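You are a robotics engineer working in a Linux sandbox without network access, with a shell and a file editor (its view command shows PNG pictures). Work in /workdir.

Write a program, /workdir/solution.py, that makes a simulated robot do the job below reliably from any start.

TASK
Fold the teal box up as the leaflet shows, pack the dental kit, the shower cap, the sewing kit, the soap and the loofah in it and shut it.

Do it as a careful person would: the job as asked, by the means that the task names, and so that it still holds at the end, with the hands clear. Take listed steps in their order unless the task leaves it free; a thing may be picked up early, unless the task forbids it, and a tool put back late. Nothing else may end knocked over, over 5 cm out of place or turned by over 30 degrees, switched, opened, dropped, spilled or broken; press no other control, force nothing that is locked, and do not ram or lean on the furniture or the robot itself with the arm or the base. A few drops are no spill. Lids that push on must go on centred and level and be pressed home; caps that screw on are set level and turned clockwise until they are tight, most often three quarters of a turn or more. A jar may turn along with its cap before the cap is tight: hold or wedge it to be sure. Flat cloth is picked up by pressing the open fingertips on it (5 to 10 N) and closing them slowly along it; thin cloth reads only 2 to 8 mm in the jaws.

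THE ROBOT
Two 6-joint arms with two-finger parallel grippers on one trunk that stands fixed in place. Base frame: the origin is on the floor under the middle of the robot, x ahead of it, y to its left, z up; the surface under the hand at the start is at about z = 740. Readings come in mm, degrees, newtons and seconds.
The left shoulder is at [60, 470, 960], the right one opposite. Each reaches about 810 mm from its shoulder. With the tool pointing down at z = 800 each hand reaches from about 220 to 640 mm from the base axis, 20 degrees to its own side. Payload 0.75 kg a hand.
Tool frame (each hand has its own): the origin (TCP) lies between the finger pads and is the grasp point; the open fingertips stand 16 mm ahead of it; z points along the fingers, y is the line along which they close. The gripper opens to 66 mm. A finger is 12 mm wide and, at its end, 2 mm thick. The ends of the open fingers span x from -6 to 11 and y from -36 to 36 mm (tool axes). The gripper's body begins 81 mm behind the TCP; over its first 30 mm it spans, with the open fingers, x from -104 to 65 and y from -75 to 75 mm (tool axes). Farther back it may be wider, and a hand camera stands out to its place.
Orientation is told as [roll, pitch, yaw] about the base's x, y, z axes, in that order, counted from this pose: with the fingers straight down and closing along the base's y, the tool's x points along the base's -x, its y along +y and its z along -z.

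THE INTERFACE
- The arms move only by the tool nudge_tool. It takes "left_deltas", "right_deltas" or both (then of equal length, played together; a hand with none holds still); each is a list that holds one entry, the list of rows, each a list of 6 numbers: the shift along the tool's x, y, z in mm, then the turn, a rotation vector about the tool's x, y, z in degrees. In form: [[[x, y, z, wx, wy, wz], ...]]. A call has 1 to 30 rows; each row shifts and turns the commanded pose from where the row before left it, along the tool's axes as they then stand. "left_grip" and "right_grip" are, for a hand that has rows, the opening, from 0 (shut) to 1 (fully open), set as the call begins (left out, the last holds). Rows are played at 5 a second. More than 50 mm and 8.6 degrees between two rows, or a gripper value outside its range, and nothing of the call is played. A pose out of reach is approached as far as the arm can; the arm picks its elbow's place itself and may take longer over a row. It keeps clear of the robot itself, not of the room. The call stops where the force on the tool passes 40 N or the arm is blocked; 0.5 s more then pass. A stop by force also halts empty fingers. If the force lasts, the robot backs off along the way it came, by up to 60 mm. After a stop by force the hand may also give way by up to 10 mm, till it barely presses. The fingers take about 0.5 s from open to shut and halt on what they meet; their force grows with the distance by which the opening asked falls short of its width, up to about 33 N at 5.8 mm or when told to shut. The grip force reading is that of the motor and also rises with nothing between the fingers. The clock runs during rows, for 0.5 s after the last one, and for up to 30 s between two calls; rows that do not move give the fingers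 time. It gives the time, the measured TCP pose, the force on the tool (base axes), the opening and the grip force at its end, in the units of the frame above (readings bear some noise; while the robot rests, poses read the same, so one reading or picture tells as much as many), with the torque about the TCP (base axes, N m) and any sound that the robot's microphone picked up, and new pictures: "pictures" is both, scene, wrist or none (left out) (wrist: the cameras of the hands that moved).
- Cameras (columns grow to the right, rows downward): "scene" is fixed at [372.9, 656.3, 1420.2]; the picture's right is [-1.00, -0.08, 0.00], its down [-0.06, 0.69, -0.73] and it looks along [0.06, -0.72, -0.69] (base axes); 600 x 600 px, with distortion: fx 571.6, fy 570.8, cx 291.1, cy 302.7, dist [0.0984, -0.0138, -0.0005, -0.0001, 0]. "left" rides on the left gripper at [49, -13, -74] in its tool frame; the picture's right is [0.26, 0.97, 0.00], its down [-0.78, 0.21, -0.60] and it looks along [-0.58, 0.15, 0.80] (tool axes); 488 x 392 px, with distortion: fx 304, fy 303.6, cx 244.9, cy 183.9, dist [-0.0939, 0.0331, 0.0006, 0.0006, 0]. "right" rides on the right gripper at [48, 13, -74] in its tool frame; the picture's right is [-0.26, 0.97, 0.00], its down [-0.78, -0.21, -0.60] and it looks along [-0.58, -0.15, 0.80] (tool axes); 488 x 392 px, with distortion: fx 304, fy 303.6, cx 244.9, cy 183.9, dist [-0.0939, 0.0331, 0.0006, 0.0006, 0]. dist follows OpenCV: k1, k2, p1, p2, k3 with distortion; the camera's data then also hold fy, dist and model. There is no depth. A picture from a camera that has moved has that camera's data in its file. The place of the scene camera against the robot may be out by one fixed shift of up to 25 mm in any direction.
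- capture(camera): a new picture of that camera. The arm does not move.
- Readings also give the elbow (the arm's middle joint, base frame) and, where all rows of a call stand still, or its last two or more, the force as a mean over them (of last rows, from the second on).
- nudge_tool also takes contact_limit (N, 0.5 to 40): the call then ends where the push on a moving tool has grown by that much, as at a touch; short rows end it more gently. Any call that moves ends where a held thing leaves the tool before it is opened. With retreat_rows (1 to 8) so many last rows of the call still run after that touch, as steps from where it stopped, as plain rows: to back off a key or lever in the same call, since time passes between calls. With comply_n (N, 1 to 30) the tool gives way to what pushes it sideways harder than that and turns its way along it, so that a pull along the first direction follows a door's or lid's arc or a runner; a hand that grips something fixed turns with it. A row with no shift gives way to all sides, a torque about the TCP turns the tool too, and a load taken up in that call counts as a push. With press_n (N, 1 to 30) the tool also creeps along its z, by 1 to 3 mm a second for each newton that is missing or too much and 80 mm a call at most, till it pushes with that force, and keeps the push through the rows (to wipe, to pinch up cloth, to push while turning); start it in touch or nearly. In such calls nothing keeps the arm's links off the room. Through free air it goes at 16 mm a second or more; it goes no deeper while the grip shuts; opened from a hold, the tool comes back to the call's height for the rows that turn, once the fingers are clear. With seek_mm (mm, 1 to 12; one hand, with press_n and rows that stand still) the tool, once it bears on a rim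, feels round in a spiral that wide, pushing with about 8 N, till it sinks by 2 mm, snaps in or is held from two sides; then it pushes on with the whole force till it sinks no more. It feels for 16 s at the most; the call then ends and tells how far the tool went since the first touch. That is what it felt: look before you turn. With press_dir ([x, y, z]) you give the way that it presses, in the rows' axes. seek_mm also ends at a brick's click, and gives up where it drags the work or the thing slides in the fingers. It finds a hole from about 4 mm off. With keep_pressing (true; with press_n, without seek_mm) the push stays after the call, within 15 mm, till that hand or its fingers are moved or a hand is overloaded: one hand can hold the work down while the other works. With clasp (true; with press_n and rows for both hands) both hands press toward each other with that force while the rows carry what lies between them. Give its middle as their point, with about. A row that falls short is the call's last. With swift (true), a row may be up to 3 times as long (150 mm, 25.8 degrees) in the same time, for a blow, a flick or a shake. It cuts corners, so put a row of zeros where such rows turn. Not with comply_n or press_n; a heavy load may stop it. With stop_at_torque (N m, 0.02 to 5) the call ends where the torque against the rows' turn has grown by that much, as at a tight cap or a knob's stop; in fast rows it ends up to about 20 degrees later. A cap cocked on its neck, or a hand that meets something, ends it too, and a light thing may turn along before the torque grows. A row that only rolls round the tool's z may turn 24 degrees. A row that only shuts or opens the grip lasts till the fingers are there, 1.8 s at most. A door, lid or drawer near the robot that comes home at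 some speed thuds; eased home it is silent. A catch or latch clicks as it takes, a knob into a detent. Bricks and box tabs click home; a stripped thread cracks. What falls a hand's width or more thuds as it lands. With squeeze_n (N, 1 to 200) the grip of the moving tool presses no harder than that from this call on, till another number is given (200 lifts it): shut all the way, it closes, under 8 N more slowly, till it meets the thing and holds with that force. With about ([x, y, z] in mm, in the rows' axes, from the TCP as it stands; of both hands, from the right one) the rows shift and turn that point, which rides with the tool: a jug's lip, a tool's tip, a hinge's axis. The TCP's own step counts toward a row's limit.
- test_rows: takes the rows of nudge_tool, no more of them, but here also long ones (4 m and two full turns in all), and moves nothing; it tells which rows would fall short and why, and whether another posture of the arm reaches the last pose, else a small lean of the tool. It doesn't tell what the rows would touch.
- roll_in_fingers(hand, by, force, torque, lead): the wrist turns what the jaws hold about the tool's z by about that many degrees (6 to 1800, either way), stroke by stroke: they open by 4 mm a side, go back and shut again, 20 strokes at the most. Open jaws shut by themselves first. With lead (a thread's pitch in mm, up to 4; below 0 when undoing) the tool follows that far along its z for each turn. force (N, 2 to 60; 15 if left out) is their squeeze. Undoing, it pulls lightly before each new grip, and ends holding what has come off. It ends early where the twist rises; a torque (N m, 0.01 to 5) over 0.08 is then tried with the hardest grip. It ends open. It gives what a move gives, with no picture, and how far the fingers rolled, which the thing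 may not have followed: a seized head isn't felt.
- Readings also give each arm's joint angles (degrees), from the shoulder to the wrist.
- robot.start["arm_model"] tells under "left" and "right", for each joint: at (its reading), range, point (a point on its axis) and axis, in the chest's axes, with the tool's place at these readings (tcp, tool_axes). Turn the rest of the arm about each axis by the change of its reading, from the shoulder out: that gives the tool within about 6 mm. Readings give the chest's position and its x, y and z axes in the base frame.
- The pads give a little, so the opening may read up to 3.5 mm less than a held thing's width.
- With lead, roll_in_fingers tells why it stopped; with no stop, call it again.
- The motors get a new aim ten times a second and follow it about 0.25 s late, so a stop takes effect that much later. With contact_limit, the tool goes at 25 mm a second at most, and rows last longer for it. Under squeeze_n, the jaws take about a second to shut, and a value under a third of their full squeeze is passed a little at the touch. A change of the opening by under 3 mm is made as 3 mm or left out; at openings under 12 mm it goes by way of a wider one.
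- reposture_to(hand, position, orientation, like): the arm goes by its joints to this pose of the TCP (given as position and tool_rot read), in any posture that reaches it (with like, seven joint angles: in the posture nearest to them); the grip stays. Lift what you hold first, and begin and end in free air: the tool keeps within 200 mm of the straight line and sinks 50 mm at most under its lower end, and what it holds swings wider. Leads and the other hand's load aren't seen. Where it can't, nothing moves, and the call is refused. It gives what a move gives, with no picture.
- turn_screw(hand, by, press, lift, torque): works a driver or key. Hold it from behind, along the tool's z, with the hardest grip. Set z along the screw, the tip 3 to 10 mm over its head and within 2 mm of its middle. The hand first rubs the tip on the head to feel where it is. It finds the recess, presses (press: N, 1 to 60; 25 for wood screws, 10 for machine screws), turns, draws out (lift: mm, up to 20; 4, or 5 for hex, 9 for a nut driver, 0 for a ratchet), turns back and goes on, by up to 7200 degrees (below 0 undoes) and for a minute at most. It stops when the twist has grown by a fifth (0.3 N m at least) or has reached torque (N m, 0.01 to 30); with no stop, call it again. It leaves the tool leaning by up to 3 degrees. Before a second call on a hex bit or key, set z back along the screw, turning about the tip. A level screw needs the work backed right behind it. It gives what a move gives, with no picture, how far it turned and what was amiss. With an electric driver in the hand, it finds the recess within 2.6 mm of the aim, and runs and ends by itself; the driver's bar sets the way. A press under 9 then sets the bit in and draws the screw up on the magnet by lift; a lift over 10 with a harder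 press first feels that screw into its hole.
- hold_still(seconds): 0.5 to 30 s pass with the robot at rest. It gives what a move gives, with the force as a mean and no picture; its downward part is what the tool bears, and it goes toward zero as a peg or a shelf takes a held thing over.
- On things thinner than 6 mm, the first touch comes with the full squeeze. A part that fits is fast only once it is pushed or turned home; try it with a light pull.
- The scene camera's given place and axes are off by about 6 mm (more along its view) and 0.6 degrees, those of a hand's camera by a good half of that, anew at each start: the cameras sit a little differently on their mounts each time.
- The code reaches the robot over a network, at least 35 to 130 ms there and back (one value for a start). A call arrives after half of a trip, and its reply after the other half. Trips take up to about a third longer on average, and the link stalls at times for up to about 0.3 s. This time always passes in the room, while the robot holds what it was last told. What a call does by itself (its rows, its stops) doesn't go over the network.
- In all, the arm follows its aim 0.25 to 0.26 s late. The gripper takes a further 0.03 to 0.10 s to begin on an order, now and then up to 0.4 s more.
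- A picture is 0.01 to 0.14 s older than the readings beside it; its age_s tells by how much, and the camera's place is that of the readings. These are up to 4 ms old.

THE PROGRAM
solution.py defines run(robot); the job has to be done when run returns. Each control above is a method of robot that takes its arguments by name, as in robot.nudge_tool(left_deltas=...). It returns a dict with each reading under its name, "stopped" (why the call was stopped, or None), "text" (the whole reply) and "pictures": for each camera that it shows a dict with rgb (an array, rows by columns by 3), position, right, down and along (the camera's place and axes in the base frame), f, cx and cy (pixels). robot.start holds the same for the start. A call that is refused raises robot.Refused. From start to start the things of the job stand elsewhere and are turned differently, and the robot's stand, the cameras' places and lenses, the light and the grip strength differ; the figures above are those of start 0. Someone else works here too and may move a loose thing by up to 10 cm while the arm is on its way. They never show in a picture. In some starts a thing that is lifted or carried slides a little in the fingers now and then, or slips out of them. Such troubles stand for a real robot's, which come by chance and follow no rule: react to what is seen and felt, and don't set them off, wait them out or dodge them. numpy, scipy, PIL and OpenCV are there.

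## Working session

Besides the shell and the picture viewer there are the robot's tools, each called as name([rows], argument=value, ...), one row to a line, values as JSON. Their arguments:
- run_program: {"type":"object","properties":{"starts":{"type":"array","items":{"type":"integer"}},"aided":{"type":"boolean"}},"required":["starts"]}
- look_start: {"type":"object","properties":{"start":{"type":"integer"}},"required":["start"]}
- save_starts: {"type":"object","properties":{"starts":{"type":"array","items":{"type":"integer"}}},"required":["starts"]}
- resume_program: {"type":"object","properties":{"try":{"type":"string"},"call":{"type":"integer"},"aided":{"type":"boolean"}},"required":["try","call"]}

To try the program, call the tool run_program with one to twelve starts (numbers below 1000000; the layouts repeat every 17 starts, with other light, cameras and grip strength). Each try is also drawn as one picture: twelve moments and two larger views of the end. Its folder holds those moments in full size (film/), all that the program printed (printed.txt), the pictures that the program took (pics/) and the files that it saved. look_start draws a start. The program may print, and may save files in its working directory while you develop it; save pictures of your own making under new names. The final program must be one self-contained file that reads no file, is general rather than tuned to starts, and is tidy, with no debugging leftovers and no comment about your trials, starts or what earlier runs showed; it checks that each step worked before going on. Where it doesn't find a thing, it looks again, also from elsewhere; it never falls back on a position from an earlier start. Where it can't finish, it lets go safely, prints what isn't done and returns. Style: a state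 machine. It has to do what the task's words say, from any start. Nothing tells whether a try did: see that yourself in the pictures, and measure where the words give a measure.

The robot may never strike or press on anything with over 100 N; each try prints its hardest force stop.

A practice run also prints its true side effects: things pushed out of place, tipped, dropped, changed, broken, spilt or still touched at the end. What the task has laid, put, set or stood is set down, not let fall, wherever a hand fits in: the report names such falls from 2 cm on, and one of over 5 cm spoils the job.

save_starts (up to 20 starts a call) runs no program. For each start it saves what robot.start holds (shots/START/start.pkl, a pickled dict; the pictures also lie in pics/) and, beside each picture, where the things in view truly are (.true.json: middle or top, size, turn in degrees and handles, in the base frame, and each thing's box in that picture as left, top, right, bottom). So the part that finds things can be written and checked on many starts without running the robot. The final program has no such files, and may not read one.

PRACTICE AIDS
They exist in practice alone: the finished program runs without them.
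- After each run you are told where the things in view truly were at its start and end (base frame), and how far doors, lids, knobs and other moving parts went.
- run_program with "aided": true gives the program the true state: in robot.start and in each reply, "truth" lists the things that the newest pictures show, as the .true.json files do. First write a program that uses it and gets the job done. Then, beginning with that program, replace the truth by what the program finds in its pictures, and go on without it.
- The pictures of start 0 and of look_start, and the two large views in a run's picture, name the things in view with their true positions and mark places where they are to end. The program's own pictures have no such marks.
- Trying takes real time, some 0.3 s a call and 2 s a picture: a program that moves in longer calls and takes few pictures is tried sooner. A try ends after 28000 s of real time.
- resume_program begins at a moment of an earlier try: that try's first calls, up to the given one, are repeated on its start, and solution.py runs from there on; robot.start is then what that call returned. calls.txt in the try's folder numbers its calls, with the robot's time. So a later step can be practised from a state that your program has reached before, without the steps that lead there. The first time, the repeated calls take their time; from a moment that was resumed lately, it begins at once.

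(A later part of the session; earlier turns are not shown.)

run_program(starts=[46,37,43,44,34,39,50,40], aided=true)

```text
start 46: the program ran to its end; ended at 171 s after 84 calls; force stops 1, the hardest at 40 N; side effects: none; picture: runs/082_start46/film.png
truly, at the start (base frame, mm): teal box middle [296.0, 210.0, 741.0], turned 80.0 degrees; dental kit middle [514.0, -6.0, 758.0], turned 133.0 degrees; teal box inside top [294.0, 211.0, 743.0], turned 80.0 degrees; shower cap middle [607.0, 14.0, 758.0], turned 133.0 degrees; sewing kit middle [541.0, 85.0, 756.0], turned 133.0 degrees; soap middle [671.0, 75.0, 757.0], turned 133.0 degrees; loofah middle [606.0, 145.0, 759.0], turned 133.0 degrees; teal box right side middle [318.0, 336.0, 741.0], turned to 0.0 degrees (shut 90.0, open 0.0); teal box right front ear middle [429.0, 316.0, 741.0], turned to -0.0 degrees (shut 90.0, open 0.0); teal box left front ear middle [385.0, 66.0, 741.0], turned to -0.0 degrees (shut 90.0, open 0.0); teal box front wall middle [407.0, 191.0, 741.0], turned to -0.0 degrees (shut 90.0, open 0.0); teal box left side middle [274.0, 85.0, 741.0], turned to 0.0 degrees (shut 90.0, open 0.0); teal box wall top middle [435.0, 186.0, 741.0], turned to -0.0 degrees (shut 90.0, open 0.0); teal box right back ear middle [208.0, 355.0, 741.0], turned to 0.0 degrees (shut 90.0, open 0.0); teal box inner wall middle [463.0, 181.0, 741.0], turned to -0.0 degrees (shut 90.0, open 0.0); teal box back wall middle [185.0, 230.0, 741.0], turned to -0.0 degrees (shut 90.0, open 0.0)
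truly, at the end (base frame, mm): teal box middle [319.0, 247.0, 742.0], turned 83.0 degrees; dental kit middle [514.0, -6.0, 758.0], turned 133.0 degrees; teal box inside top [317.0, 247.0, 743.0], turned 83.0 degrees; shower cap middle [607.0, 14.0, 758.0], turned 133.0 degrees; sewing kit middle [541.0, 85.0, 756.0], turned 133.0 degrees; soap middle [671.0, 75.0, 757.0], turned 133.0 degrees; loofah middle [606.0, 145.0, 759.0], turned 133.0 degrees; sundries board middle [581.0, 56.0, 744.0], turned 133.0 degrees; teal box front wall middle [430.0, 234.0, 742.0], turned to 0.0 degrees (shut 90.0, open 0.0); teal box left front ear middle [416.0, 108.0, 742.0], turned to 0.0 degrees (shut 90.0, open 0.0); teal box wall top middle [459.0, 231.0, 742.0], turned to -0.0 degrees (shut 90.0, open 0.0); teal box left side middle [304.0, 121.0, 742.0], turned to 0.0 degrees (shut 90.0, open 0.0); teal box inner wall middle [487.0, 228.0, 742.0], turned to -0.0 degrees (shut 90.0, open 0.0); teal box right side middle [331.0, 348.0, 767.0], turned to 89.7 degrees (shut 90.0, open 0.0); teal box right front ear middle [438.0, 353.0, 767.0], turned to -37.2 degrees (shut 90.0, open 0.0); teal box back wall middle [207.0, 260.0, 742.0], turned to 0.0 degrees (shut 90.0, open 0.0)
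truly, parts that move: teal box right side turns from 90 (shut) to 0 (open) degrees: 0 at the start, 0 to 160.9 on the way, 89.7 at the end; teal box right front ear turns from 90 (shut) to 0 (open) degrees: -0 at the start, -77.5 to -0 on the way, -37.2 at the end; teal box left front ear turns from 90 (shut) to 0 (open) degrees: -0 at the start, -0 to -0 on the way, 0 at the end; teal box front wall turns from 90 (shut) to 0 (open) degrees: -0 at the start, -0 to -0 on the way, 0 at the end; teal box left side turns from 90 (shut) to 0 (open) degrees: 0 at the start, 0 to 0 on the way, 0 at the end; teal box wall top turns from 90 (shut) to 0 (open) degrees: -0 at the start, -0 to -0 on the way, -0 at the end; teal box right back ear turns from 90 (shut) to 0 (open) degrees: 0 at the start, -77.4 to 0 on the way, -37.2 at the end; teal box inner wall turns from 90 (shut) to 0 (open) degrees: -0 at the start, -0 to -0 on the way, -0 at the end

start 37: the program ran to its end; ended at 705 s after 489 calls; force stops 4, the hardest at 54 N; side effects: none; picture: runs/082_start37/film.png
truly, at the start (base frame, mm): teal box middle [317.0, 129.0, 741.0], turned 52.0 degrees; dental kit middle [612.0, -200.0, 758.0], turned -136.0 degrees; teal box inside top [316.0, 130.0, 743.0], turned 52.0 degrees; shower cap middle [589.0, -108.0, 758.0], turned -136.0 degrees; sewing kit middle [520.0, -175.0, 756.0], turned -136.0 degrees; soap middle [527.0, -45.0, 757.0], turned -136.0 degrees; loofah middle [459.0, -112.0, 759.0], turned -136.0 degrees; teal box left side middle [239.0, 28.0, 741.0], turned to 0.0 degrees (shut 90.0, open 0.0); teal box back wall middle [228.0, 198.0, 741.0], turned to -0.0 degrees (shut 90.0, open 0.0); teal box left front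 ear middle [328.0, -41.0, 741.0], turned to -0.0 degrees (shut 90.0, open 0.0); teal box front wall middle [406.0, 60.0, 741.0], turned to -0.0 degrees (shut 90.0, open 0.0); teal box wall top middle [429.0, 42.0, 741.0], turned to -0.0 degrees (shut 90.0, open 0.0); teal box right side middle [395.0, 229.0, 741.0], turned to 0.0 degrees (shut 90.0, open 0.0); teal box inner wall middle [451.0, 25.0, 741.0], turned to -0.0 degrees (shut 90.0, open 0.0); teal box right back ear middle [307.0, 298.0, 741.0], turned to 0.0 degrees (shut 90.0, open 0.0); teal box lid middle [144.0, 263.0, 741.0], turned to 0.0 degrees (shut 90.0, open 0.0)
truly, at the end (base frame, mm): teal box middle [320.0, 127.0, 742.0], turned 17.0 degrees; dental kit middle [612.0, -200.0, 758.0], turned -136.0 degrees; teal box inside top [320.0, 129.0, 743.0], turned 17.0 degrees; shower cap middle [589.0, -108.0, 758.0], turned -136.0 degrees; sewing kit middle [520.0, -175.0, 756.0], turned -136.0 degrees; soap middle [527.0, -45.0, 757.0], turned -136.0 degrees; loofah middle [459.0, -112.0, 759.0], turned -136.0 degrees; teal box left side middle [223.0, 98.0, 767.0], turned to 90.5 degrees (shut 90.0, open 0.0); teal box left front ear middle [275.0, 26.0, 767.0], turned to 89.3 degrees (shut 90.0, open 0.0); teal box inner wall middle [347.0, 37.0, 794.0], turned to 83.4 degrees (shut 90.0, open 0.0); teal box left back ear middle [226.0, 186.0, 767.0], turned to 90.1 degrees (shut 90.0, open 0.0); teal box wall top middle [354.0, 14.0, 785.0], turned to 31.1 degrees (shut 90.0, open 0.0); teal box front wall middle [350.0, 29.0, 762.0], turned to 52.2 degrees (shut 90.0, open 0.0); teal box right back ear middle [366.0, 228.0, 767.0], turned to 89.8 degrees (shut 90.0, open 0.0); teal box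 right front ear middle [413.0, 68.0, 767.0], turned to 89.2 degrees (shut 90.0, open 0.0); teal box back wall middle [288.0, 235.0, 741.0], turned to -0.0 degrees (shut 90.0, open 0.0)
truly, parts that move: teal box left side turns from 90 (shut) to 0 (open) degrees: 0 at the start, 0 to 160.9 on the way, 90.5 at the end; teal box back wall turns from 90 (shut) to 0 (open) degrees: -0 at the start, -2.4 to 2.8 on the way, -0 at the end; teal box left front ear turns from 90 (shut) to 0 (open) degrees: -0 at the start, -78.2 to 159.5 on the way, 89.3 at the end; teal box front wall turns from 90 (shut) to 0 (open) degrees: -0 at the start, -0 to 90.6 on the way, 52.2 at the end; teal box wall top turns from 90 (shut) to 0 (open) degrees: -0 at the start, -0 to 58.3 on the way, 31.1 at the end; teal box right side turns from 90 (shut) to 0 (open) degrees: 0 at the start, 0 to 161.2 on the way, 89.9 at the end; teal box inner wall turns from 90 (shut) to 0 (open) degrees: -0 at the start, -0 to 142.5 on the way, 83.4 at the end; teal box right back ear turns from 90 (shut) to 0 (open) degrees: 0 at the start, -78.5 to 161.8 on the way, 89.8 at the end

start 43: the program ran to its end; ended at 1452 s after 898 calls; force stops 8, the hardest at 46 N; side effects: none; picture: runs/082_start43/film.png
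truly, at the start (base frame, mm): teal box middle [312.0, 274.0, 741.0], turned 55.0 degrees; dental kit middle [627.0, 41.0, 758.0], turned -68.0 degrees; teal box inside top [311.0, 275.0, 743.0], turned 55.0 degrees; shower cap middle [533.0, 54.0, 758.0], turned -68.0 degrees; sewing kit middle [569.0, -35.0, 756.0], turned -68.0 degrees; soap middle [451.0, 21.0, 757.0], turned -68.0 degrees; loofah middle [487.0, -68.0, 759.0], turned -68.0 degrees; teal box front wall middle [404.0, 209.0, 741.0], turned to -0.0 degrees (shut 90.0, open 0.0); teal box wall top middle [427.0, 193.0, 741.0], turned to -0.0 degrees (shut 90.0, open 0.0); teal box left front ear middle [330.0, 106.0, 741.0], turned to -0.0 degrees (shut 90.0, open 0.0); teal box inner wall middle [450.0, 176.0, 741.0], turned to -0.0 degrees (shut 90.0, open 0.0); teal box left side middle [239.0, 171.0, 741.0], turned to 0.0 degrees (shut 90.0, open 0.0); sundries board middle [542.0, 6.0, 744.0], turned -68.0 degrees; teal box right front ear middle [478.0, 313.0, 741.0], turned to -0.0 degrees (shut 90.0, open 0.0); teal box right side middle [386.0, 378.0, 741.0], turned to 0.0 degrees (shut 90.0, open 0.0); teal box back wall middle [221.0, 339.0, 741.0], turned to -0.0 degrees (shut 90.0, open 0.0)
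truly, at the end (base frame, mm): teal box middle [394.0, 233.0, 742.0], turned 25.0 degrees; welcome box leaflet middle [617.0, 402.0, 873.0], turned -38.0 degrees; teal box back wall middle [357.0, 313.0, 767.0], turned to 87.4 degrees (shut 90.0, open 0.0); teal box right lid wing middle [478.0, 276.0, 776.0], turned to 95.9 degrees (shut 90.0, open 0.0); teal box lid middle [391.0, 240.0, 795.0], turned to 90.7 degrees (shut 90.0, open 0.0); teal box right side middle [486.0, 276.0, 767.0], turned to 89.8 degrees (shut 90.0, open 0.0); teal box left lid wing middle [307.0, 196.0, 776.0], turned to 97.6 degrees (shut 90.0, open 0.0); teal box right front ear middle [494.0, 188.0, 767.0], turned to 89.6 degrees (shut 90.0, open 0.0); teal box left side middle [302.0, 190.0, 767.0], turned to 89.8 degrees (shut 90.0, open 0.0); teal box wall top middle [429.0, 157.0, 792.0], turned to 95.0 degrees (shut 90.0, open 0.0); teal box lid flap middle [425.0, 165.0, 777.0], turned to 88.7 degrees (shut 90.0, open 0.0); teal box inner wall middle [427.0, 161.0, 767.0], turned to 84.2 degrees (shut 90.0, open 0.0); teal box front wall middle [430.0, 154.0, 767.0], turned to 89.5 degrees (shut 90.0, open 0.0)
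truly, parts that move: teal box front wall turns from 90 (shut) to 0 (open) degrees: -0 at the start, -2.3 to 90.5 on the way, 89.5 at the end; teal box wall top turns from 90 (shut) to 0 (open) degrees: -0 at the start, -0.4 to 114.6 on the way, 95 at the end; teal box left front ear turns from 90 (shut) to 0 (open) degrees: -0 at the start, -78.9 to 159.3 on the way, 89.6 at the end; teal box inner wall turns from 90 (shut) to 0 (open) degrees: -0 at the start, -0 to 110 on the way, 84.2 at the end; teal box left side turns from 90 (shut) to 0 (open) degrees: 0 at the start, 0 to 161.2 on the way, 89.8 at the end; teal box right front ear turns from 90 (shut) to 0 (open) degrees: -0 at the start, -26.4 to 159.1 on the way, 89.6 at the end; teal box right side turns from 90 (shut) to 0 (open) degrees: 0 at the start, 0 to 146.9 on the way, 89.8 at the end; teal box back wall turns from 90 (shut) to 0 (open) degrees: -0 at the start, -1.1 to 91.3 on the way, 87.4 at the end

start 44: the program ran to its end; ended at 1288 s after 823 calls; force stops 2, the hardest at 43 N; side effects: none; picture: runs/082_start44/film.png
truly, at the start (base frame, mm): teal box middle [301.0, 294.0, 741.0], turned 48.0 degrees; dental kit middle [532.0, 27.0, 758.0], turned 31.0 degrees; teal box inside top [300.0, 295.0, 743.0], turned 48.0 degrees; shower cap middle [532.0, -68.0, 758.0], turned 31.0 degrees; sewing kit middle [615.0, -19.0, 756.0], turned 31.0 degrees; soap middle [577.0, -144.0, 757.0], turned 31.0 degrees; loofah middle [659.0, -95.0, 759.0], turned 31.0 degrees; teal box front wall middle [385.0, 219.0, 741.0], turned to -0.0 degrees (shut 90.0, open 0.0); teal box wall top middle [407.0, 200.0, 741.0], turned to -0.0 degrees (shut 90.0, open 0.0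); teal box inner wall middle [428.0, 181.0, 741.0], turned to -0.0 degrees (shut 90.0, open 0.0); teal box left front ear middle [301.0, 124.0, 741.0], turned to -0.0 degrees (shut 90.0, open 0.0); teal box left side middle [217.0, 199.0, 741.0], turned to 0.0 degrees (shut 90.0, open 0.0); teal box right front ear middle [470.0, 314.0, 741.0], turned to -0.0 degrees (shut 90.0, open 0.0); teal box right side middle [386.0, 389.0, 741.0], turned to 0.0 degrees (shut 90.0, open 0.0); teal box back wall middle [217.0, 368.0, 741.0], turned to -0.0 degrees (shut 90.0, open 0.0); teal box right back ear middle [302.0, 463.0, 741.0], turned to 0.0 degrees (shut 90.0, open 0.0)
truly, at the end (base frame, mm): teal box middle [318.0, 124.0, 741.0], turned 175.0 degrees; dental kit middle [311.0, 68.0, 753.0], turned -5.0 degrees; teal box inside top [318.0, 122.0, 743.0], turned 175.0 degrees; shower cap middle [555.0, -88.0, 758.0], turned 33.0 degrees; sewing kit middle [271.0, 126.0, 751.0], turned -96.0 degrees; soap middle [577.0, -144.0, 757.0], turned 31.0 degrees; loofah middle [353.0, 170.0, 754.0], turned 176.0 degrees; teal box left lid wing middle [394.0, -75.0, 831.0], turned to 97.9 degrees (shut 90.0, open 0.0); teal box left side middle [419.0, 114.0, 767.0], turned to 89.6 degrees (shut 90.0, open 0.0); teal box wall top middle [326.0, 207.0, 793.0], turned to 90.4 degrees (shut 90.0, open 0.0); sundries board middle [578.0, -52.0, 744.0], turned 31.0 degrees; teal box left back ear middle [383.0, 33.0, 767.0], turned to 87.5 degrees (shut 90.0, open 0.0); teal box inner wall middle [325.0, 203.0, 767.0], turned to 88.8 degrees (shut 90.0, open 0.0); teal box front wall middle [326.0, 210.0, 767.0], turned to 89.4 degrees (shut 90.0, open 0.0); teal box lid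 flap middle [293.0, -143.0, 876.0], turned to 59.0 degrees (shut 90.0, open 0.0); teal box lid middle [299.0, -74.0, 812.0], turned to -1.2 degrees (shut 90.0, open 0.0)
truly, parts that move: teal box front wall turns from 90 (shut) to 0 (open) degrees: -0 at the start, -0 to 90.5 on the way, 89.4 at the end; teal box wall top turns from 90 (shut) to 0 (open) degrees: -0 at the start, -0 to 115.5 on the way, 90.4 at the end; teal box inner wall turns from 90 (shut) to 0 (open) degrees: -0 at the start, -0 to 110 on the way, 88.8 at the end; teal box left front ear turns from 90 (shut) to 0 (open) degrees: -0 at the start, -40.9 to 162.2 on the way, 89.6 at the end; teal box left side turns from 90 (shut) to 0 (open) degrees: 0 at the start, 0 to 152.5 on the way, 89.6 at the end; teal box right front ear turns from 90 (shut) to 0 (open) degrees: -0 at the start, -31.8 to 159.9 on the way, 89.6 at the end; teal box right side turns from 90 (shut) to 0 (open) degrees: 0 at the start, 0 to 150.5 on the way, 89.3 at the end; teal box back wall turns from 90 (shut) to 0 (open) degrees: -0 at the start, -2 to 91.3 on the way, 32.9 at the end

start 34: the program ran to its end; ended at 1040 s after 642 calls; force stops 0; side effects: none; picture: runs/082_start34/film.png
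truly, at the start (base frame, mm): teal box middle [330.0, 3.0, 741.0], turned -4.0 degrees; dental kit middle [268.0, -315.0, 758.0], turned 85.0 degrees; teal box inside top [330.0, 4.0, 743.0], turned -4.0 degrees; shower cap middle [346.0, -369.0, 758.0], turned 85.0 degrees; sewing kit middle [353.0, -274.0, 756.0], turned 85.0 degrees; soap middle [433.0, -376.0, 757.0], turned 85.0 degrees; loofah middle [441.0, -281.0, 759.0], turned 85.0 degrees; teal box front wall middle [322.0, -109.0, 741.0], turned to -0.0 degrees (shut 90.0, open 0.0); teal box wall top middle [320.0, -138.0, 741.0], turned to -0.0 degrees (shut 90.0, open 0.0); teal box left front ear middle [195.0, -100.0, 741.0], turned to -0.0 degrees (shut 90.0, open 0.0); teal box left side middle [203.0, 12.0, 741.0], turned to 0.0 degrees (shut 90.0, open 0.0); teal box inner wall middle [318.0, -166.0, 741.0], turned to -0.0 degrees (shut 90.0, open 0.0); teal box right front ear middle [449.0, -119.0, 741.0], turned to -0.0 degrees (shut 90.0, open 0.0); teal box back wall middle [338.0, 115.0, 741.0], turned to -0.0 degrees (shut 90.0, open 0.0); teal box right side middle [457.0, -6.0, 741.0], turned to 0.0 degrees (shut 90.0, open 0.0); teal box left back ear middle [212.0, 123.0, 741.0], turned to 0.0 degrees (shut 90.0, open 0.0)
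truly, at the end (base frame, mm): teal box middle [325.0, 36.0, 742.0], turned -7.0 degrees; sundries board middle [359.0, -322.0, 744.0], turned 85.0 degrees; teal box back wall middle [336.0, 123.0, 767.0], turned to 87.2 degrees (shut 90.0, open 0.0)
truly, parts that move: teal box front wall turns from 90 (shut) to 0 (open) degrees: -0 at the start, -0 to 90.5 on the way, 89.5 at the end; teal box wall top turns from 90 (shut) to 0 (open) degrees: -0 at the start, -0 to 109.8 on the way, 94.9 at the end; teal box left front ear turns from 90 (shut) to 0 (open) degrees: -0 at the start, -36.4 to 164.2 on the way, 89.6 at the end; teal box left side turns from 90 (shut) to 0 (open) degrees: 0 at the start, 0 to 151.2 on the way, 89.9 at the end; teal box inner wall turns from 90 (shut) to 0 (open) degrees: -0 at the start, -0 to 109.5 on the way, 84.2 at the end; teal box right front ear turns from 90 (shut) to 0 (open) degrees: -0 at the start, -77 to 157.8 on the way, 89.6 at the end; teal box back wall turns from 90 (shut) to 0 (open) degrees: -0 at the start, -1.2 to 90.6 on the way, 87.2 at the end; teal box right side turns from 90 (shut) to 0 (open) degrees: 0 at the start, 0 to 160.6 on the way, 91 at the end

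start 39: the program ran to its end; ended at 773 s after 511 calls; force stops 6, the hardest at 41 N; side effects: sundries board was pushed out of place; picture: runs/082_start39/film.png
truly, at the start (base frame, mm): teal box middle [270.0, 149.0, 741.0], turned 43.0 degrees; dental kit middle [604.0, -156.0, 758.0], turned -137.0 degrees; teal box inside top [268.0, 150.0, 743.0], turned 43.0 degrees; shower cap middle [584.0, -64.0, 758.0], turned -137.0 degrees; sewing kit middle [513.0, -129.0, 756.0], turned -137.0 degrees; soap middle [524.0, 1.0, 757.0], turned -137.0 degrees; loofah middle [453.0, -64.0, 759.0], turned -137.0 degrees; teal box right front ear middle [439.0, 152.0, 741.0], turned to -0.0 degrees (shut 90.0, open 0.0); teal box front wall middle [345.0, 66.0, 741.0], turned to -0.0 degrees (shut 90.0, open 0.0); teal box right side middle [363.0, 235.0, 741.0], turned to 0.0 degrees (shut 90.0, open 0.0); teal box wall top middle [365.0, 45.0, 741.0], turned to -0.0 degrees (shut 90.0, open 0.0); teal box inner wall middle [384.0, 24.0, 741.0], turned to -0.0 degrees (shut 90.0, open 0.0); teal box right back ear middle [288.0, 317.0, 741.0], turned to 0.0 degrees (shut 90.0, open 0.0); teal box left front ear middle [252.0, -20.0, 741.0], turned to -0.0 degrees (shut 90.0, open 0.0); teal box back wall middle [194.0, 232.0, 741.0], turned to -0.0 degrees (shut 90.0, open 0.0); sundries board middle [542.0, -89.0, 744.0], turned -137.0 degrees
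truly, at the end (base frame, mm): teal box middle [290.0, 107.0, 742.0], turned 10.0 degrees; dental kit middle [673.0, -245.0, 758.0], turned -134.0 degrees; teal box inside top [290.0, 109.0, 743.0], turned 10.0 degrees; shower cap middle [648.0, -153.0, 758.0], turned -134.0 degrees; sewing kit middle [581.0, -221.0, 756.0], turned -135.0 degrees; soap middle [585.0, -91.0, 757.0], turned -134.0 degrees; loofah middle [518.0, -160.0, 759.0], turned -135.0 degrees; teal box left front ear middle [235.0, 11.0, 767.0], turned to 88.1 degrees (shut 90.0, open 0.0); teal box left side middle [191.0, 89.0, 767.0], turned to 90.4 degrees (shut 90.0, open 0.0); teal box inner wall middle [308.0, 10.0, 800.0], turned to 84.1 degrees (shut 90.0, open 0.0); teal box wall top middle [312.0, -10.0, 785.0], turned to 15.9 degrees (shut 90.0, open 0.0); teal box front wall middle [309.0, 6.0, 762.0], turned to 52.2 degrees (shut 90.0, open 0.0); teal box left back ear middle [203.0, 176.0, 767.0], turned to 88.0 degrees (shut 90.0, open 0.0); teal box right front ear middle [377.0, 38.0, 767.0], turned to 88.9 degrees (shut 90.0, open 0.0); teal box right side middle [390.0, 125.0, 767.0], turned to 89.6 degrees (shut 90.0, open 0.0); teal box back wall middle [270.0, 217.0, 742.0], turned to 0.0 degrees (shut 90.0, open 0.0)
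truly, parts that move: teal box right front ear turns from 90 (shut) to 0 (open) degrees: -0 at the start, -78.3 to 158.5 on the way, 88.9 at the end; teal box front wall turns from 90 (shut) to 0 (open) degrees: -0 at the start, -0.2 to 90.6 on the way, 52.2 at the end; teal box right side turns from 90 (shut) to 0 (open) degrees: 0 at the start, 0 to 161.1 on the way, 89.6 at the end; teal box wall top turns from 90 (shut) to 0 (open) degrees: -0 at the start, -0.2 to 39.2 on the way, 15.9 at the end; teal box inner wall turns from 90 (shut) to 0 (open) degrees: -0 at the start, -0 to 138.4 on the way, 84.1 at the end; teal box right back ear turns from 90 (shut) to 0 (open) degrees: 0 at the start, -78.3 to 160.6 on the way, 89.9 at the end; teal box left front ear turns from 90 (shut) to 0 (open) degrees: -0 at the start, -77.4 to 156 on the way, 88.1 at the end; teal box back wall turns from 90 (shut) to 0 (open) degrees: -0 at the start, -1.1 to 6.6 on the way, 0 at the end

start 50: the program ran to its end; ended at 1025 s after 610 calls; force stops 2, the hardest at 50 N; side effects: none; picture: runs/082_start50/film.png
truly, at the start (base frame, mm): teal box middle [304.0, 206.0, 741.0], turned 80.0 degrees; dental kit middle [636.0, -20.0, 758.0], turned -68.0 degrees; teal box inside top [303.0, 206.0, 743.0], turned 80.0 degrees; shower cap middle [542.0, -7.0, 758.0], turned -68.0 degrees; sewing kit middle [579.0, -96.0, 756.0], turned -68.0 degrees; soap middle [461.0, -41.0, 757.0], turned -68.0 degrees; loofah middle [497.0, -130.0, 759.0], turned -68.0 degrees; teal box left front ear middle [393.0, 61.0, 741.0], turned to -0.0 degrees (shut 90.0, open 0.0); teal box front wall middle [415.0, 186.0, 741.0], turned to -0.0 degrees (shut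 90.0, open 0.0); teal box left side middle [282.0, 80.0, 741.0], turned to 0.0 degrees (shut 90.0, open 0.0); teal box wall top middle [443.0, 181.0, 741.0], turned to -0.0 degrees (shut 90.0, open 0.0); teal box right side middle [327.0, 331.0, 741.0], turned to 0.0 degrees (shut 90.0, open 0.0); teal box right front ear middle [437.0, 311.0, 741.0], turned to -0.0 degrees (shut 90.0, open 0.0); sundries board middle [551.0, -56.0, 744.0], turned -68.0 degrees; teal box inner wall middle [471.0, 176.0, 741.0], turned to -0.0 degrees (shut 90.0, open 0.0); welcome box leaflet middle [449.0, 533.0, 873.0], turned -41.0 degrees
truly, at the end (base frame, mm): teal box middle [324.0, 85.0, 741.0], turned 9.0 degrees; dental kit middle [636.0, -20.0, 758.0], turned -68.0 degrees; teal box inside top [323.0, 86.0, 743.0], turned 9.0 degrees; shower cap middle [365.0, 51.0, 753.0], turned -81.0 degrees; sewing kit middle [292.0, 41.0, 751.0], turned 8.0 degrees; soap middle [291.0, 83.0, 774.0], turned -142.0 degrees; loofah middle [289.0, 85.0, 754.0], turned 9.0 degrees; sundries board middle [551.0, -56.0, 744.0], turned -68.0 degrees; teal box right lid wing middle [387.0, 288.0, 831.0], turned to 95.8 degrees (shut 90.0, open 0.0); teal box right side middle [424.0, 101.0, 767.0], turned to 90.7 degrees (shut 90.0, open 0.0); teal box wall top middle [337.0, 2.0, 792.0], turned to 90.7 degrees (shut 90.0, open 0.0); teal box right back ear middle [382.0, 179.0, 767.0], turned to 88.3 degrees (shut 90.0, open 0.0); teal box front wall middle [338.0, -1.0, 767.0], turned to 89.4 degrees (shut 90.0, open 0.0); teal box inner wall middle [336.0, 6.0, 767.0], turned to 88.5 degrees (shut 90.0, open 0.0); teal box lid middle [292.0, 281.0, 813.0], turned to -1.2 degrees (shut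 90.0, open 0.0); teal box back wall middle [306.0, 191.0, 756.0], turned to 33.2 degrees (shut 90.0, open 0.0)
truly, parts that move: teal box left front ear turns from 90 (shut) to 0 (open) degrees: -0 at the start, -77.2 to 160.7 on the way, 89.6 at the end; teal box front wall turns from 90 (shut) to 0 (open) degrees: -0 at the start, -0 to 90.5 on the way, 89.4 at the end; teal box left side turns from 90 (shut) to 0 (open) degrees: 0 at the start, 0 to 160.6 on the way, 89.6 at the end; teal box wall top turns from 90 (shut) to 0 (open) degrees: -0 at the start, -0 to 126.8 on the way, 90.7 at the end; teal box right side turns from 90 (shut) to 0 (open) degrees: 0 at the start, 0 to 161.4 on the way, 90.7 at the end; teal box right front ear turns from 90 (shut) to 0 (open) degrees: -0 at the start, -78.8 to 159.5 on the way, 89.6 at the end; teal box inner wall turns from 90 (shut) to 0 (open) degrees: -0 at the start, -0 to 108.8 on the way, 88.5 at the end; teal box back wall turns from 90 (shut) to 0 (open) degrees: -0 at the start, -3 to 91.4 on the way, 33.2 at the end

start 40: the program ran to its end; ended at 1449 s after 906 calls; force stops 3, the hardest at 44 N; side effects: none; picture: runs/082_start40/film.png
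truly, at the start (base frame, mm): teal box middle [290.0, 231.0, 741.0], turned 44.0 degrees; dental kit middle [444.0, -115.0, 758.0], turned 142.0 degrees; teal box inside top [288.0, 232.0, 743.0], turned 44.0 degrees; shower cap middle [532.0, -80.0, 758.0], turned 142.0 degrees; sewing kit middle [457.0, -21.0, 756.0], turned 142.0 degrees; soap middle [587.0, -11.0, 757.0], turned 142.0 degrees; loofah middle [511.0, 49.0, 759.0], turned 142.0 degrees; teal box right side middle [381.0, 319.0, 741.0], turned to 0.0 degrees (shut 90.0, open 0.0); teal box right front ear middle [459.0, 238.0, 741.0], turned to -0.0 degrees (shut 90.0, open 0.0); teal box front wall middle [368.0, 150.0, 741.0], turned to -0.0 degrees (shut 90.0, open 0.0); teal box wall top middle [388.0, 129.0, 741.0], turned to -0.0 degrees (shut 90.0, open 0.0); teal box right back ear middle [303.0, 399.0, 741.0], turned to 0.0 degrees (shut 90.0, open 0.0); teal box inner wall middle [408.0, 109.0, 741.0], turned to -0.0 degrees (shut 90.0, open 0.0); welcome box leaflet middle [571.0, 509.0, 873.0], turned -47.0 degrees; teal box left front ear middle [277.0, 62.0, 741.0], turned to -0.0 degrees (shut 90.0, open 0.0); teal box back wall middle [211.0, 311.0, 741.0], turned to -0.0 degrees (shut 90.0, open 0.0)
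truly, at the end (base frame, mm): teal box middle [326.0, 84.0, 742.0], turned -39.0 degrees; dental kit middle [328.0, 121.0, 753.0], turned -34.0 degrees; teal box inside top [327.0, 86.0, 743.0], turned -39.0 degrees; shower cap middle [282.0, 102.0, 753.0], turned -129.0 degrees; sewing kit middle [344.0, 54.0, 752.0], turned 139.0 degrees; soap middle [326.0, 16.0, 753.0], turned 140.0 degrees; loofah middle [256.0, 66.0, 754.0], turned 141.0 degrees; teal box left lid wing middle [318.0, 223.0, 841.0], turned to 97.8 degrees (shut 90.0, open 0.0); teal box left side middle [248.0, 149.0, 767.0], turned to 89.8 degrees (shut 90.0, open 0.0); teal box lid flap middle [383.0, 153.0, 927.0], turned to 66.6 degrees (shut 90.0, open 0.0); teal box left back ear middle [322.0, 194.0, 767.0], turned to 92.5 degrees (shut 90.0, open 0.0); teal box lid middle [403.0, 179.0, 841.0], turned to 77.1 degrees (shut 90.0, open 0.0); teal box wall top middle [273.0, 20.0, 792.0], turned to 95.0 degrees (shut 90.0, open 0.0); teal box front wall middle [271.0, 17.0, 767.0], turned to 89.5 degrees (shut 90.0, open 0.0); teal box inner wall middle [276.0, 23.0, 767.0], turned to 84.2 degrees (shut 90.0, open 0.0); teal box back wall middle [396.0, 170.0, 751.0], turned to 21.5 degrees (shut 90.0, open 0.0)
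truly, parts that move: teal box right side turns from 90 (shut) to 0 (open) degrees: 0 at the start, 0 to 160.3 on the way, 89.8 at the end; teal box right front ear turns from 90 (shut) to 0 (open) degrees: -0 at the start, -74.6 to 158.2 on the way, 89.6 at the end; teal box front wall turns from 90 (shut) to 0 (open) degrees: -0 at the start, -0 to 90.5 on the way, 89.5 at the end; teal box wall top turns from 90 (shut) to 0 (open) degrees: -0 at the start, -0 to 112.4 on the way, 95 at the end; teal box right back ear turns from 90 (shut) to 0 (open) degrees: 0 at the start, -74.5 to 158.6 on the way, 98.3 at the end; teal box inner wall turns from 90 (shut) to 0 (open) degrees: -0 at the start, -0 to 108.1 on the way, 84.2 at the end; teal box left front ear turns from 90 (shut) to 0 (open) degrees: -0 at the start, -78.9 to 158.7 on the way, 89.6 at the end; teal box back wall turns from 90 (shut) to 0 (open) degrees: -0 at the start, -1.5 to 91.4 on the way, 21.5 at the end
```

```bash
cd /workdir && cat flow.sh brief.sh calls.sh; ./flow.sh 082; tail -25 runs/082_start46/out.txt | cut -c1-220
```

```text
#!/bin/bash
# flow.sh NNN : one paragraph for each start of a run
for d in /workdir/runs/$1*; do echo "## $(basename $d)"; grep -v -E '^      [0-9]|^   see|^      STOP' $d/out.txt | sed -E 's/^== ([0-9]+) t[0-9]+ real[0-9]+ (fold )?/\1:/; s/ (left|right) margin /(\1 /; s/\((l|r)[a-z]+ ([0-9]+)/(\1\2)/; s/ \(the readings are.*//; s/; the commanded pose.*//; s/the force on the tool passed its limit at/F/; s/right_/r/g; s/left_/l/g; s/front_ear/fe/g; s/back_ear/be/g; s/move_box/mv/; s/^Not done.*/GAVE UP/' | cut -c1-160 | tr '\n' ' '; echo; done
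#!/bin/bash
# brief.sh run : states, troubles and the last sighting of each state
grep -v '^      [0-9]' /workdir/runs/$1/out.txt | sed -e 's/np.float64//g; s/array//g; s/  */ /g' | awk '/^ see [0-9]+ box/{last=$0; next} {if(last!="")print last; last=""; print} END{if(last!="")print last}' | cut -c1-${2:-200}
#!/bin/bash
# calls.sh run from to [drop-regex]: the moves between two call numbers
awk -v a=$2 -v b=$3 '/^      [0-9]/{n=$1} n>=a && n<=b' /workdir/runs/$1/out.txt | sed -E -e 's/  */ /g' -e "s/ (${4:-zzz})=[-0-9/]+//g" | cut -c1-220
## 082_start34
0:survey 22:right(r17) 56:mv 71:left(l28) 105:left(l28) 130:rfe(l28) 155:lfe(l28) 181:rbe(l28) 207:lbe(l28) 235:front(l17) 269:inner(l20) 304:tabs(l28) 320:back(l28) 349:flap(r28) 380:mv 393:rwing(l28) 425:lwing(r28) 457:set_out 471:pack 494:pack 516:pack 540:pack 548:pack 570:pack 593:inspect 597:mv 611:shut(l16) 641:finish The box is folded, packed and shut. == end 642 t1040 real1619 ['back', 'dental kit', 'flap', 'front', 'inner', 'inspection', 'left', 'lbe', 'lfe', 'lwing', 'loofah', 'right', 'rbe', 'rfe', 'rwing' 
## 082_start37
0:survey 24:right(l28) 58:mv 71:left(r28) 102:rfe(l28) 126:lfe(l13) 151:lbe(l17) lbe: the card is not between the jaws 174:lbe(l20) 199:mv 211:rbe(l28) 236:front(r28) 270:inner(r28) inner: stopped in row 2 (right hand): the held thing left the tool 302:inner(r28) inner: the card is not between the jaws The right hand is held up: stopped in row 6 (right hand): F 40 N 341:inner(r28) inner: the card is not between the jaws 377:inner(r28) inner: the card is not between the jaws The right hand is held up: stopped in row 2 (left hand): F 40 N 414:inner(r21) 453:inner(r28) == end 489 t705 real1238 ['front', 'left', 'lbe', 'lfe', 'right', 'rbe', 'rfe'] 
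## 082_start39
0:survey 23:right(l28) 57:mv 69:left(r20) 101:rfe(l17) 127:mv 127:make_room 144:mv 156:lfe(r28) 180:rbe(l28) 207:lbe(l28) 235:mv 247:front(r28) 280:inner(r28) inner: the card is not between the jaws The right hand is held up: stopped in row 2 (left hand): F 40 N 318:inner(r27) inner: the card is not between the jaws 357:inner(r28) inner: the card is not between the jaws The right hand is held up: stopped in row 7 (right hand): F 40 N 395:inner(r28) inner: the card is not between the jaws The right hand is held up: stopped in row 6 (right hand): F 40 N 433:inner(r26) inner: the card is not between the jaws The right hand is held up: stopped in row 6 (right hand): F 40 N 474:inner(r26) inner: the card is not between the jaws The right hand is held up: stopped in row 6 (right hand): F 40 N == end 511 t773 real1375 ['front', 'left', 'lbe', 'lfe', 'right', 'rbe', 'rfe'] 
## 082_start40
0:survey 24:right(l28) 59:mv 59:make_room 91:mv 103:left(r26) 136:rfe(l28) 160:lfe(l28) 186:rbe(l17) 212:mv 225:lbe(r28) 250:front(l28) 284:inner(l28) 323:tabs(l28) 338:mv 350:back(l28) 379:flap(r26) 409:mv 421:rwing(r28) 454:lwing(l24) 486:set_out 501:put_board_back 518:pack 542:pack 565:pack 588:pack 609:pack 631:pack 631:set_out 646:pack 652:pack 672:pack 694:inspect 698:shut(l16) shut: stopped in row 7 (right hand): F 40 N 732:mv the box seems moved Trouble: the box has moved 740:review 744:mv the box seems moved Trouble: the box has moved 751:review 756:mv Trouble: stopped in row 10 (left hand): F 44 N 769:review 773:shut(l17) 803:shut(l17) shut: the box has slipped from under the fingers 827:shut(l16) shut: the box has slipped from under the fingers 850:shut(l16) shut: the flap stands on the wall 876:shut(l15) == end 906 t1448 real2182 ['back', 'dental kit', 'flap', 'front',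 'inner', 'inspection', 'left', 'lbe', 'lfe', 'lwing', 'loofah', 'right', 'rbe', 'rfe', 'rwing' 
## 082_start43
0:survey 24:right(l16) 58:right(l20) 87:mv 87:make_room 123:mv 136:left(r28) 171:left(r28) 196:rfe(l23) 223:lbe(l16) 248:mv 260:lfe(r28) 284:rbe(l28) 309:front(r22) 343:inner(r28) 382:tabs(l28) 397:mv 410:back(r27) 438:mv 450:rwing(l28) 483:lwing(r28) lwing: the table is not where it should be 504:lwing(r28) lwing: the table is not where it should be 526:lwing(r28) lwing: the table is not where it should be 547:lwing(r28) lwing: the table is not where it should be 567:lwing(r28) 601:flap(l28) 634:set_out 646:put_board_back 691:pack 711:pack 733:pack 759:pack 784:pack 806:pack 827:inspect 832:mv 845:shut(l16) shut: the box has slipped from under the fingers 867:shut(l16) 897:finish The box is folded, packed and shut. == end 898 t1452 real2108 ['back', 'dental kit', 'flap', 'front', 'inner', 'inspection', 'left', 'lbe', 'lfe', 'lwing', 'loofah', 'right', 'rbe', 'rfe', 'rwing' 
## 082_start44
0:survey 22:right(l22) 53:right(l26) 80:mv 93:left(l20) 128:left(l22) 156:rfe(l28) 180:lfe(l28) 205:rbe(l17) 230:lbe(l24) 256:mv 269:front(l28) 302:front(l28) 327:inner(l28) 364:tabs(l28) 379:mv 392:back(r28) 420:mv 432:rwing(l28) 466:lwing(r28) lwing: stopped in row 3 (right hand): F 40 N 492:lwing(r28) lwing: the table is not where it should be 512:lwing(r28) lwing: the table is not where it should be 532:lwing(r28) lwing: the table is not where it should be 552:lwing(r28) 585:mv 598:flap(r28) 628:set_out 641:pack 647:pack 668:pack 691:pack 714:pack 735:pack 758:pack 758:set_out 772:pack 792:pack 814:pack 814:fetch_board Trouble: the shower cap is out of reach GAVE UP == end 823 t1288 real1900 ['back', 'dental kit', 'flap', 'front', 'inner', 'left', 'lbe', 'lfe', 'lwing', 'loofah',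 'right', 'rbe', 'rfe', 'rwing', 'sewing kit' 
## 082_start46
0:survey 27:mv 40:right(l23) 75:mv 75:make_room Trouble: no place for the fold left GAVE UP == end 84 t170 real301 ['right'] 
## 082_start50
0:survey 23:right(l28) 57:mv 69:left(r25) 101:rfe(l28) 127:mv 139:lfe(l24) 165:mv 177:rbe(l28) 202:lbe(l12) 228:mv 240:front(l28) 274:inner(l20) 309:tabs(l28) 324:mv 336:back(r28) 364:mv 376:rwing(l28) 409:lwing(r24) 442:flap(l28) flap: stopped in row 3 (left hand): F 40 N 468:flap(l28) 499:set_out 511:pack 535:pack 556:pack 579:pack 602:pack 602:fetch_board Trouble: the dental kit is out of reach GAVE UP == end 610 t1025 real1576 ['back', 'flap', 'front', 'inner', 'left', 'lbe', 'lfe', 'lwing', 'loofah', 'right', 'rbe', 'rfe', 'rwing', 'sewing kit', 'shower cap' 
      68 R[-60 1 11] e[0 1 4] F[-1 0 2] g0 319,247,741/83/0 R=90 rfe=-37 rbe=-37
      69 R[-60 0 69] e[0 0 -2] F[9 -2 -6] g0 319,247,742/83/0 R=90 rfe=-37 rbe=-37
      70 L[58 59 219] e[-1 2 1] F[0 -1 -5] g66 R[-119 -68 222] e[-1 0 3] F[1 0 -4] g66 319,247,742/83/0 R=90 rfe=-37 rbe=-37
   see 75 box [314.8 249.5  83.8   0. ] err [-4.2  2.5] 0.8 tilt 0 moved 3 R=90/90 rfe=-39/-37 rbe=-38/-37
== 75 t146 real258 move_box
== 75 t146 real278 make_room
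      76 L[-57 -74 215] e[0 0 -2] F[4 6 -1] g66 R[-268 -259 203] e[-1 -3 3] F[1 -2 2] g66 319,247,742/83/0 R=90 rfe=-37 rbe=-37
   see 79 dental kit True [511.5  -2.3 748.  -46.5] ('err', array([-2.5,  3.7]), np.float64(0.5), 758.0, 0)
   see 79 shower cap True [604.4  18.9 748.  -46.5] ('err', array([-2.6,  4.9]), np.float64(0.5), 758.0, 0)
   see 79 sewing kit True [538.1  88.3 748.  -46.7] ('err', array([-2.9,  3.3]), np.float64(0.3), 756.0, 0)
   see 79 soap True [668.7  79.4 748.  -47.1] ('err', array([-2.3,  4.4]), np.float64(-0.1), 757.0, 0)
   see 79 loofah True [602.6 149.6 748.  -46.7] ('err', array([-3.4,  4.6]), np.float64(0.3), 759.0, 0)
   see 79 dental kit True [511.5  -2.3 748.  -46.5] ('err', array([-2.5,  3.7]), np.float64(0.5), 758.0, 0)
   see 79 shower cap True [604.4  18.9 748.  -46.5] ('err', array([-2.6,  4.9]), np.float64(0.5), 758.0, 0)
   see 79 sewing kit True [538.1  88.3 748.  -46.8] ('err', array([-2.9,  3.3]), np.float64(0.2), 756.0, 0)
   see 79 soap True [668.7  79.4 748.  -47.1] ('err', array([-2.3,  4.4]), np.float64(-0.1), 757.0, 0)
   see 79 loofah True [602.6 149.6 748.  -46.7] ('err', array([-3.4,  4.6]), np.float64(0.3), 759.0, 0)
   see 79 board [579.   60.3 740.  -46.7] ('err', array([-2. ,  4.3]), np.float64(0.3))
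Trouble: no place for the fold left
      80 L[-57 -74 212] e[0 0 -3] F[1 1 1] g66 319,247,742/83/0 R=90 rfe=-37 rbe=-37
      81 L[-58 -75 233] e[-1 -1 -2] F[-1 -1 -5] g66 319,247,742/83/0 R=90 rfe=-37 rbe=-37
      82 R[-269 -258 197] e[-1 1 -6] F[13 -8 0] g66 319,247,742/83/0 R=90 rfe=-37 rbe=-37
      83 R[-269 -258 218] e[-1 1 -6] F[2 -1 -4] g66 319,247,742/83/0 R=90 rfe=-37 rbe=-37
Not done: left, right_front_ear, left_front_ear, right_back_ear, left_back_ear, front, inner, tabs, back, right_wing, left_wing, flap, dental kit, shower cap, sewing kit, soap, loofah, shut, putting the board back
== end 84 t170 real301 ['right']
```

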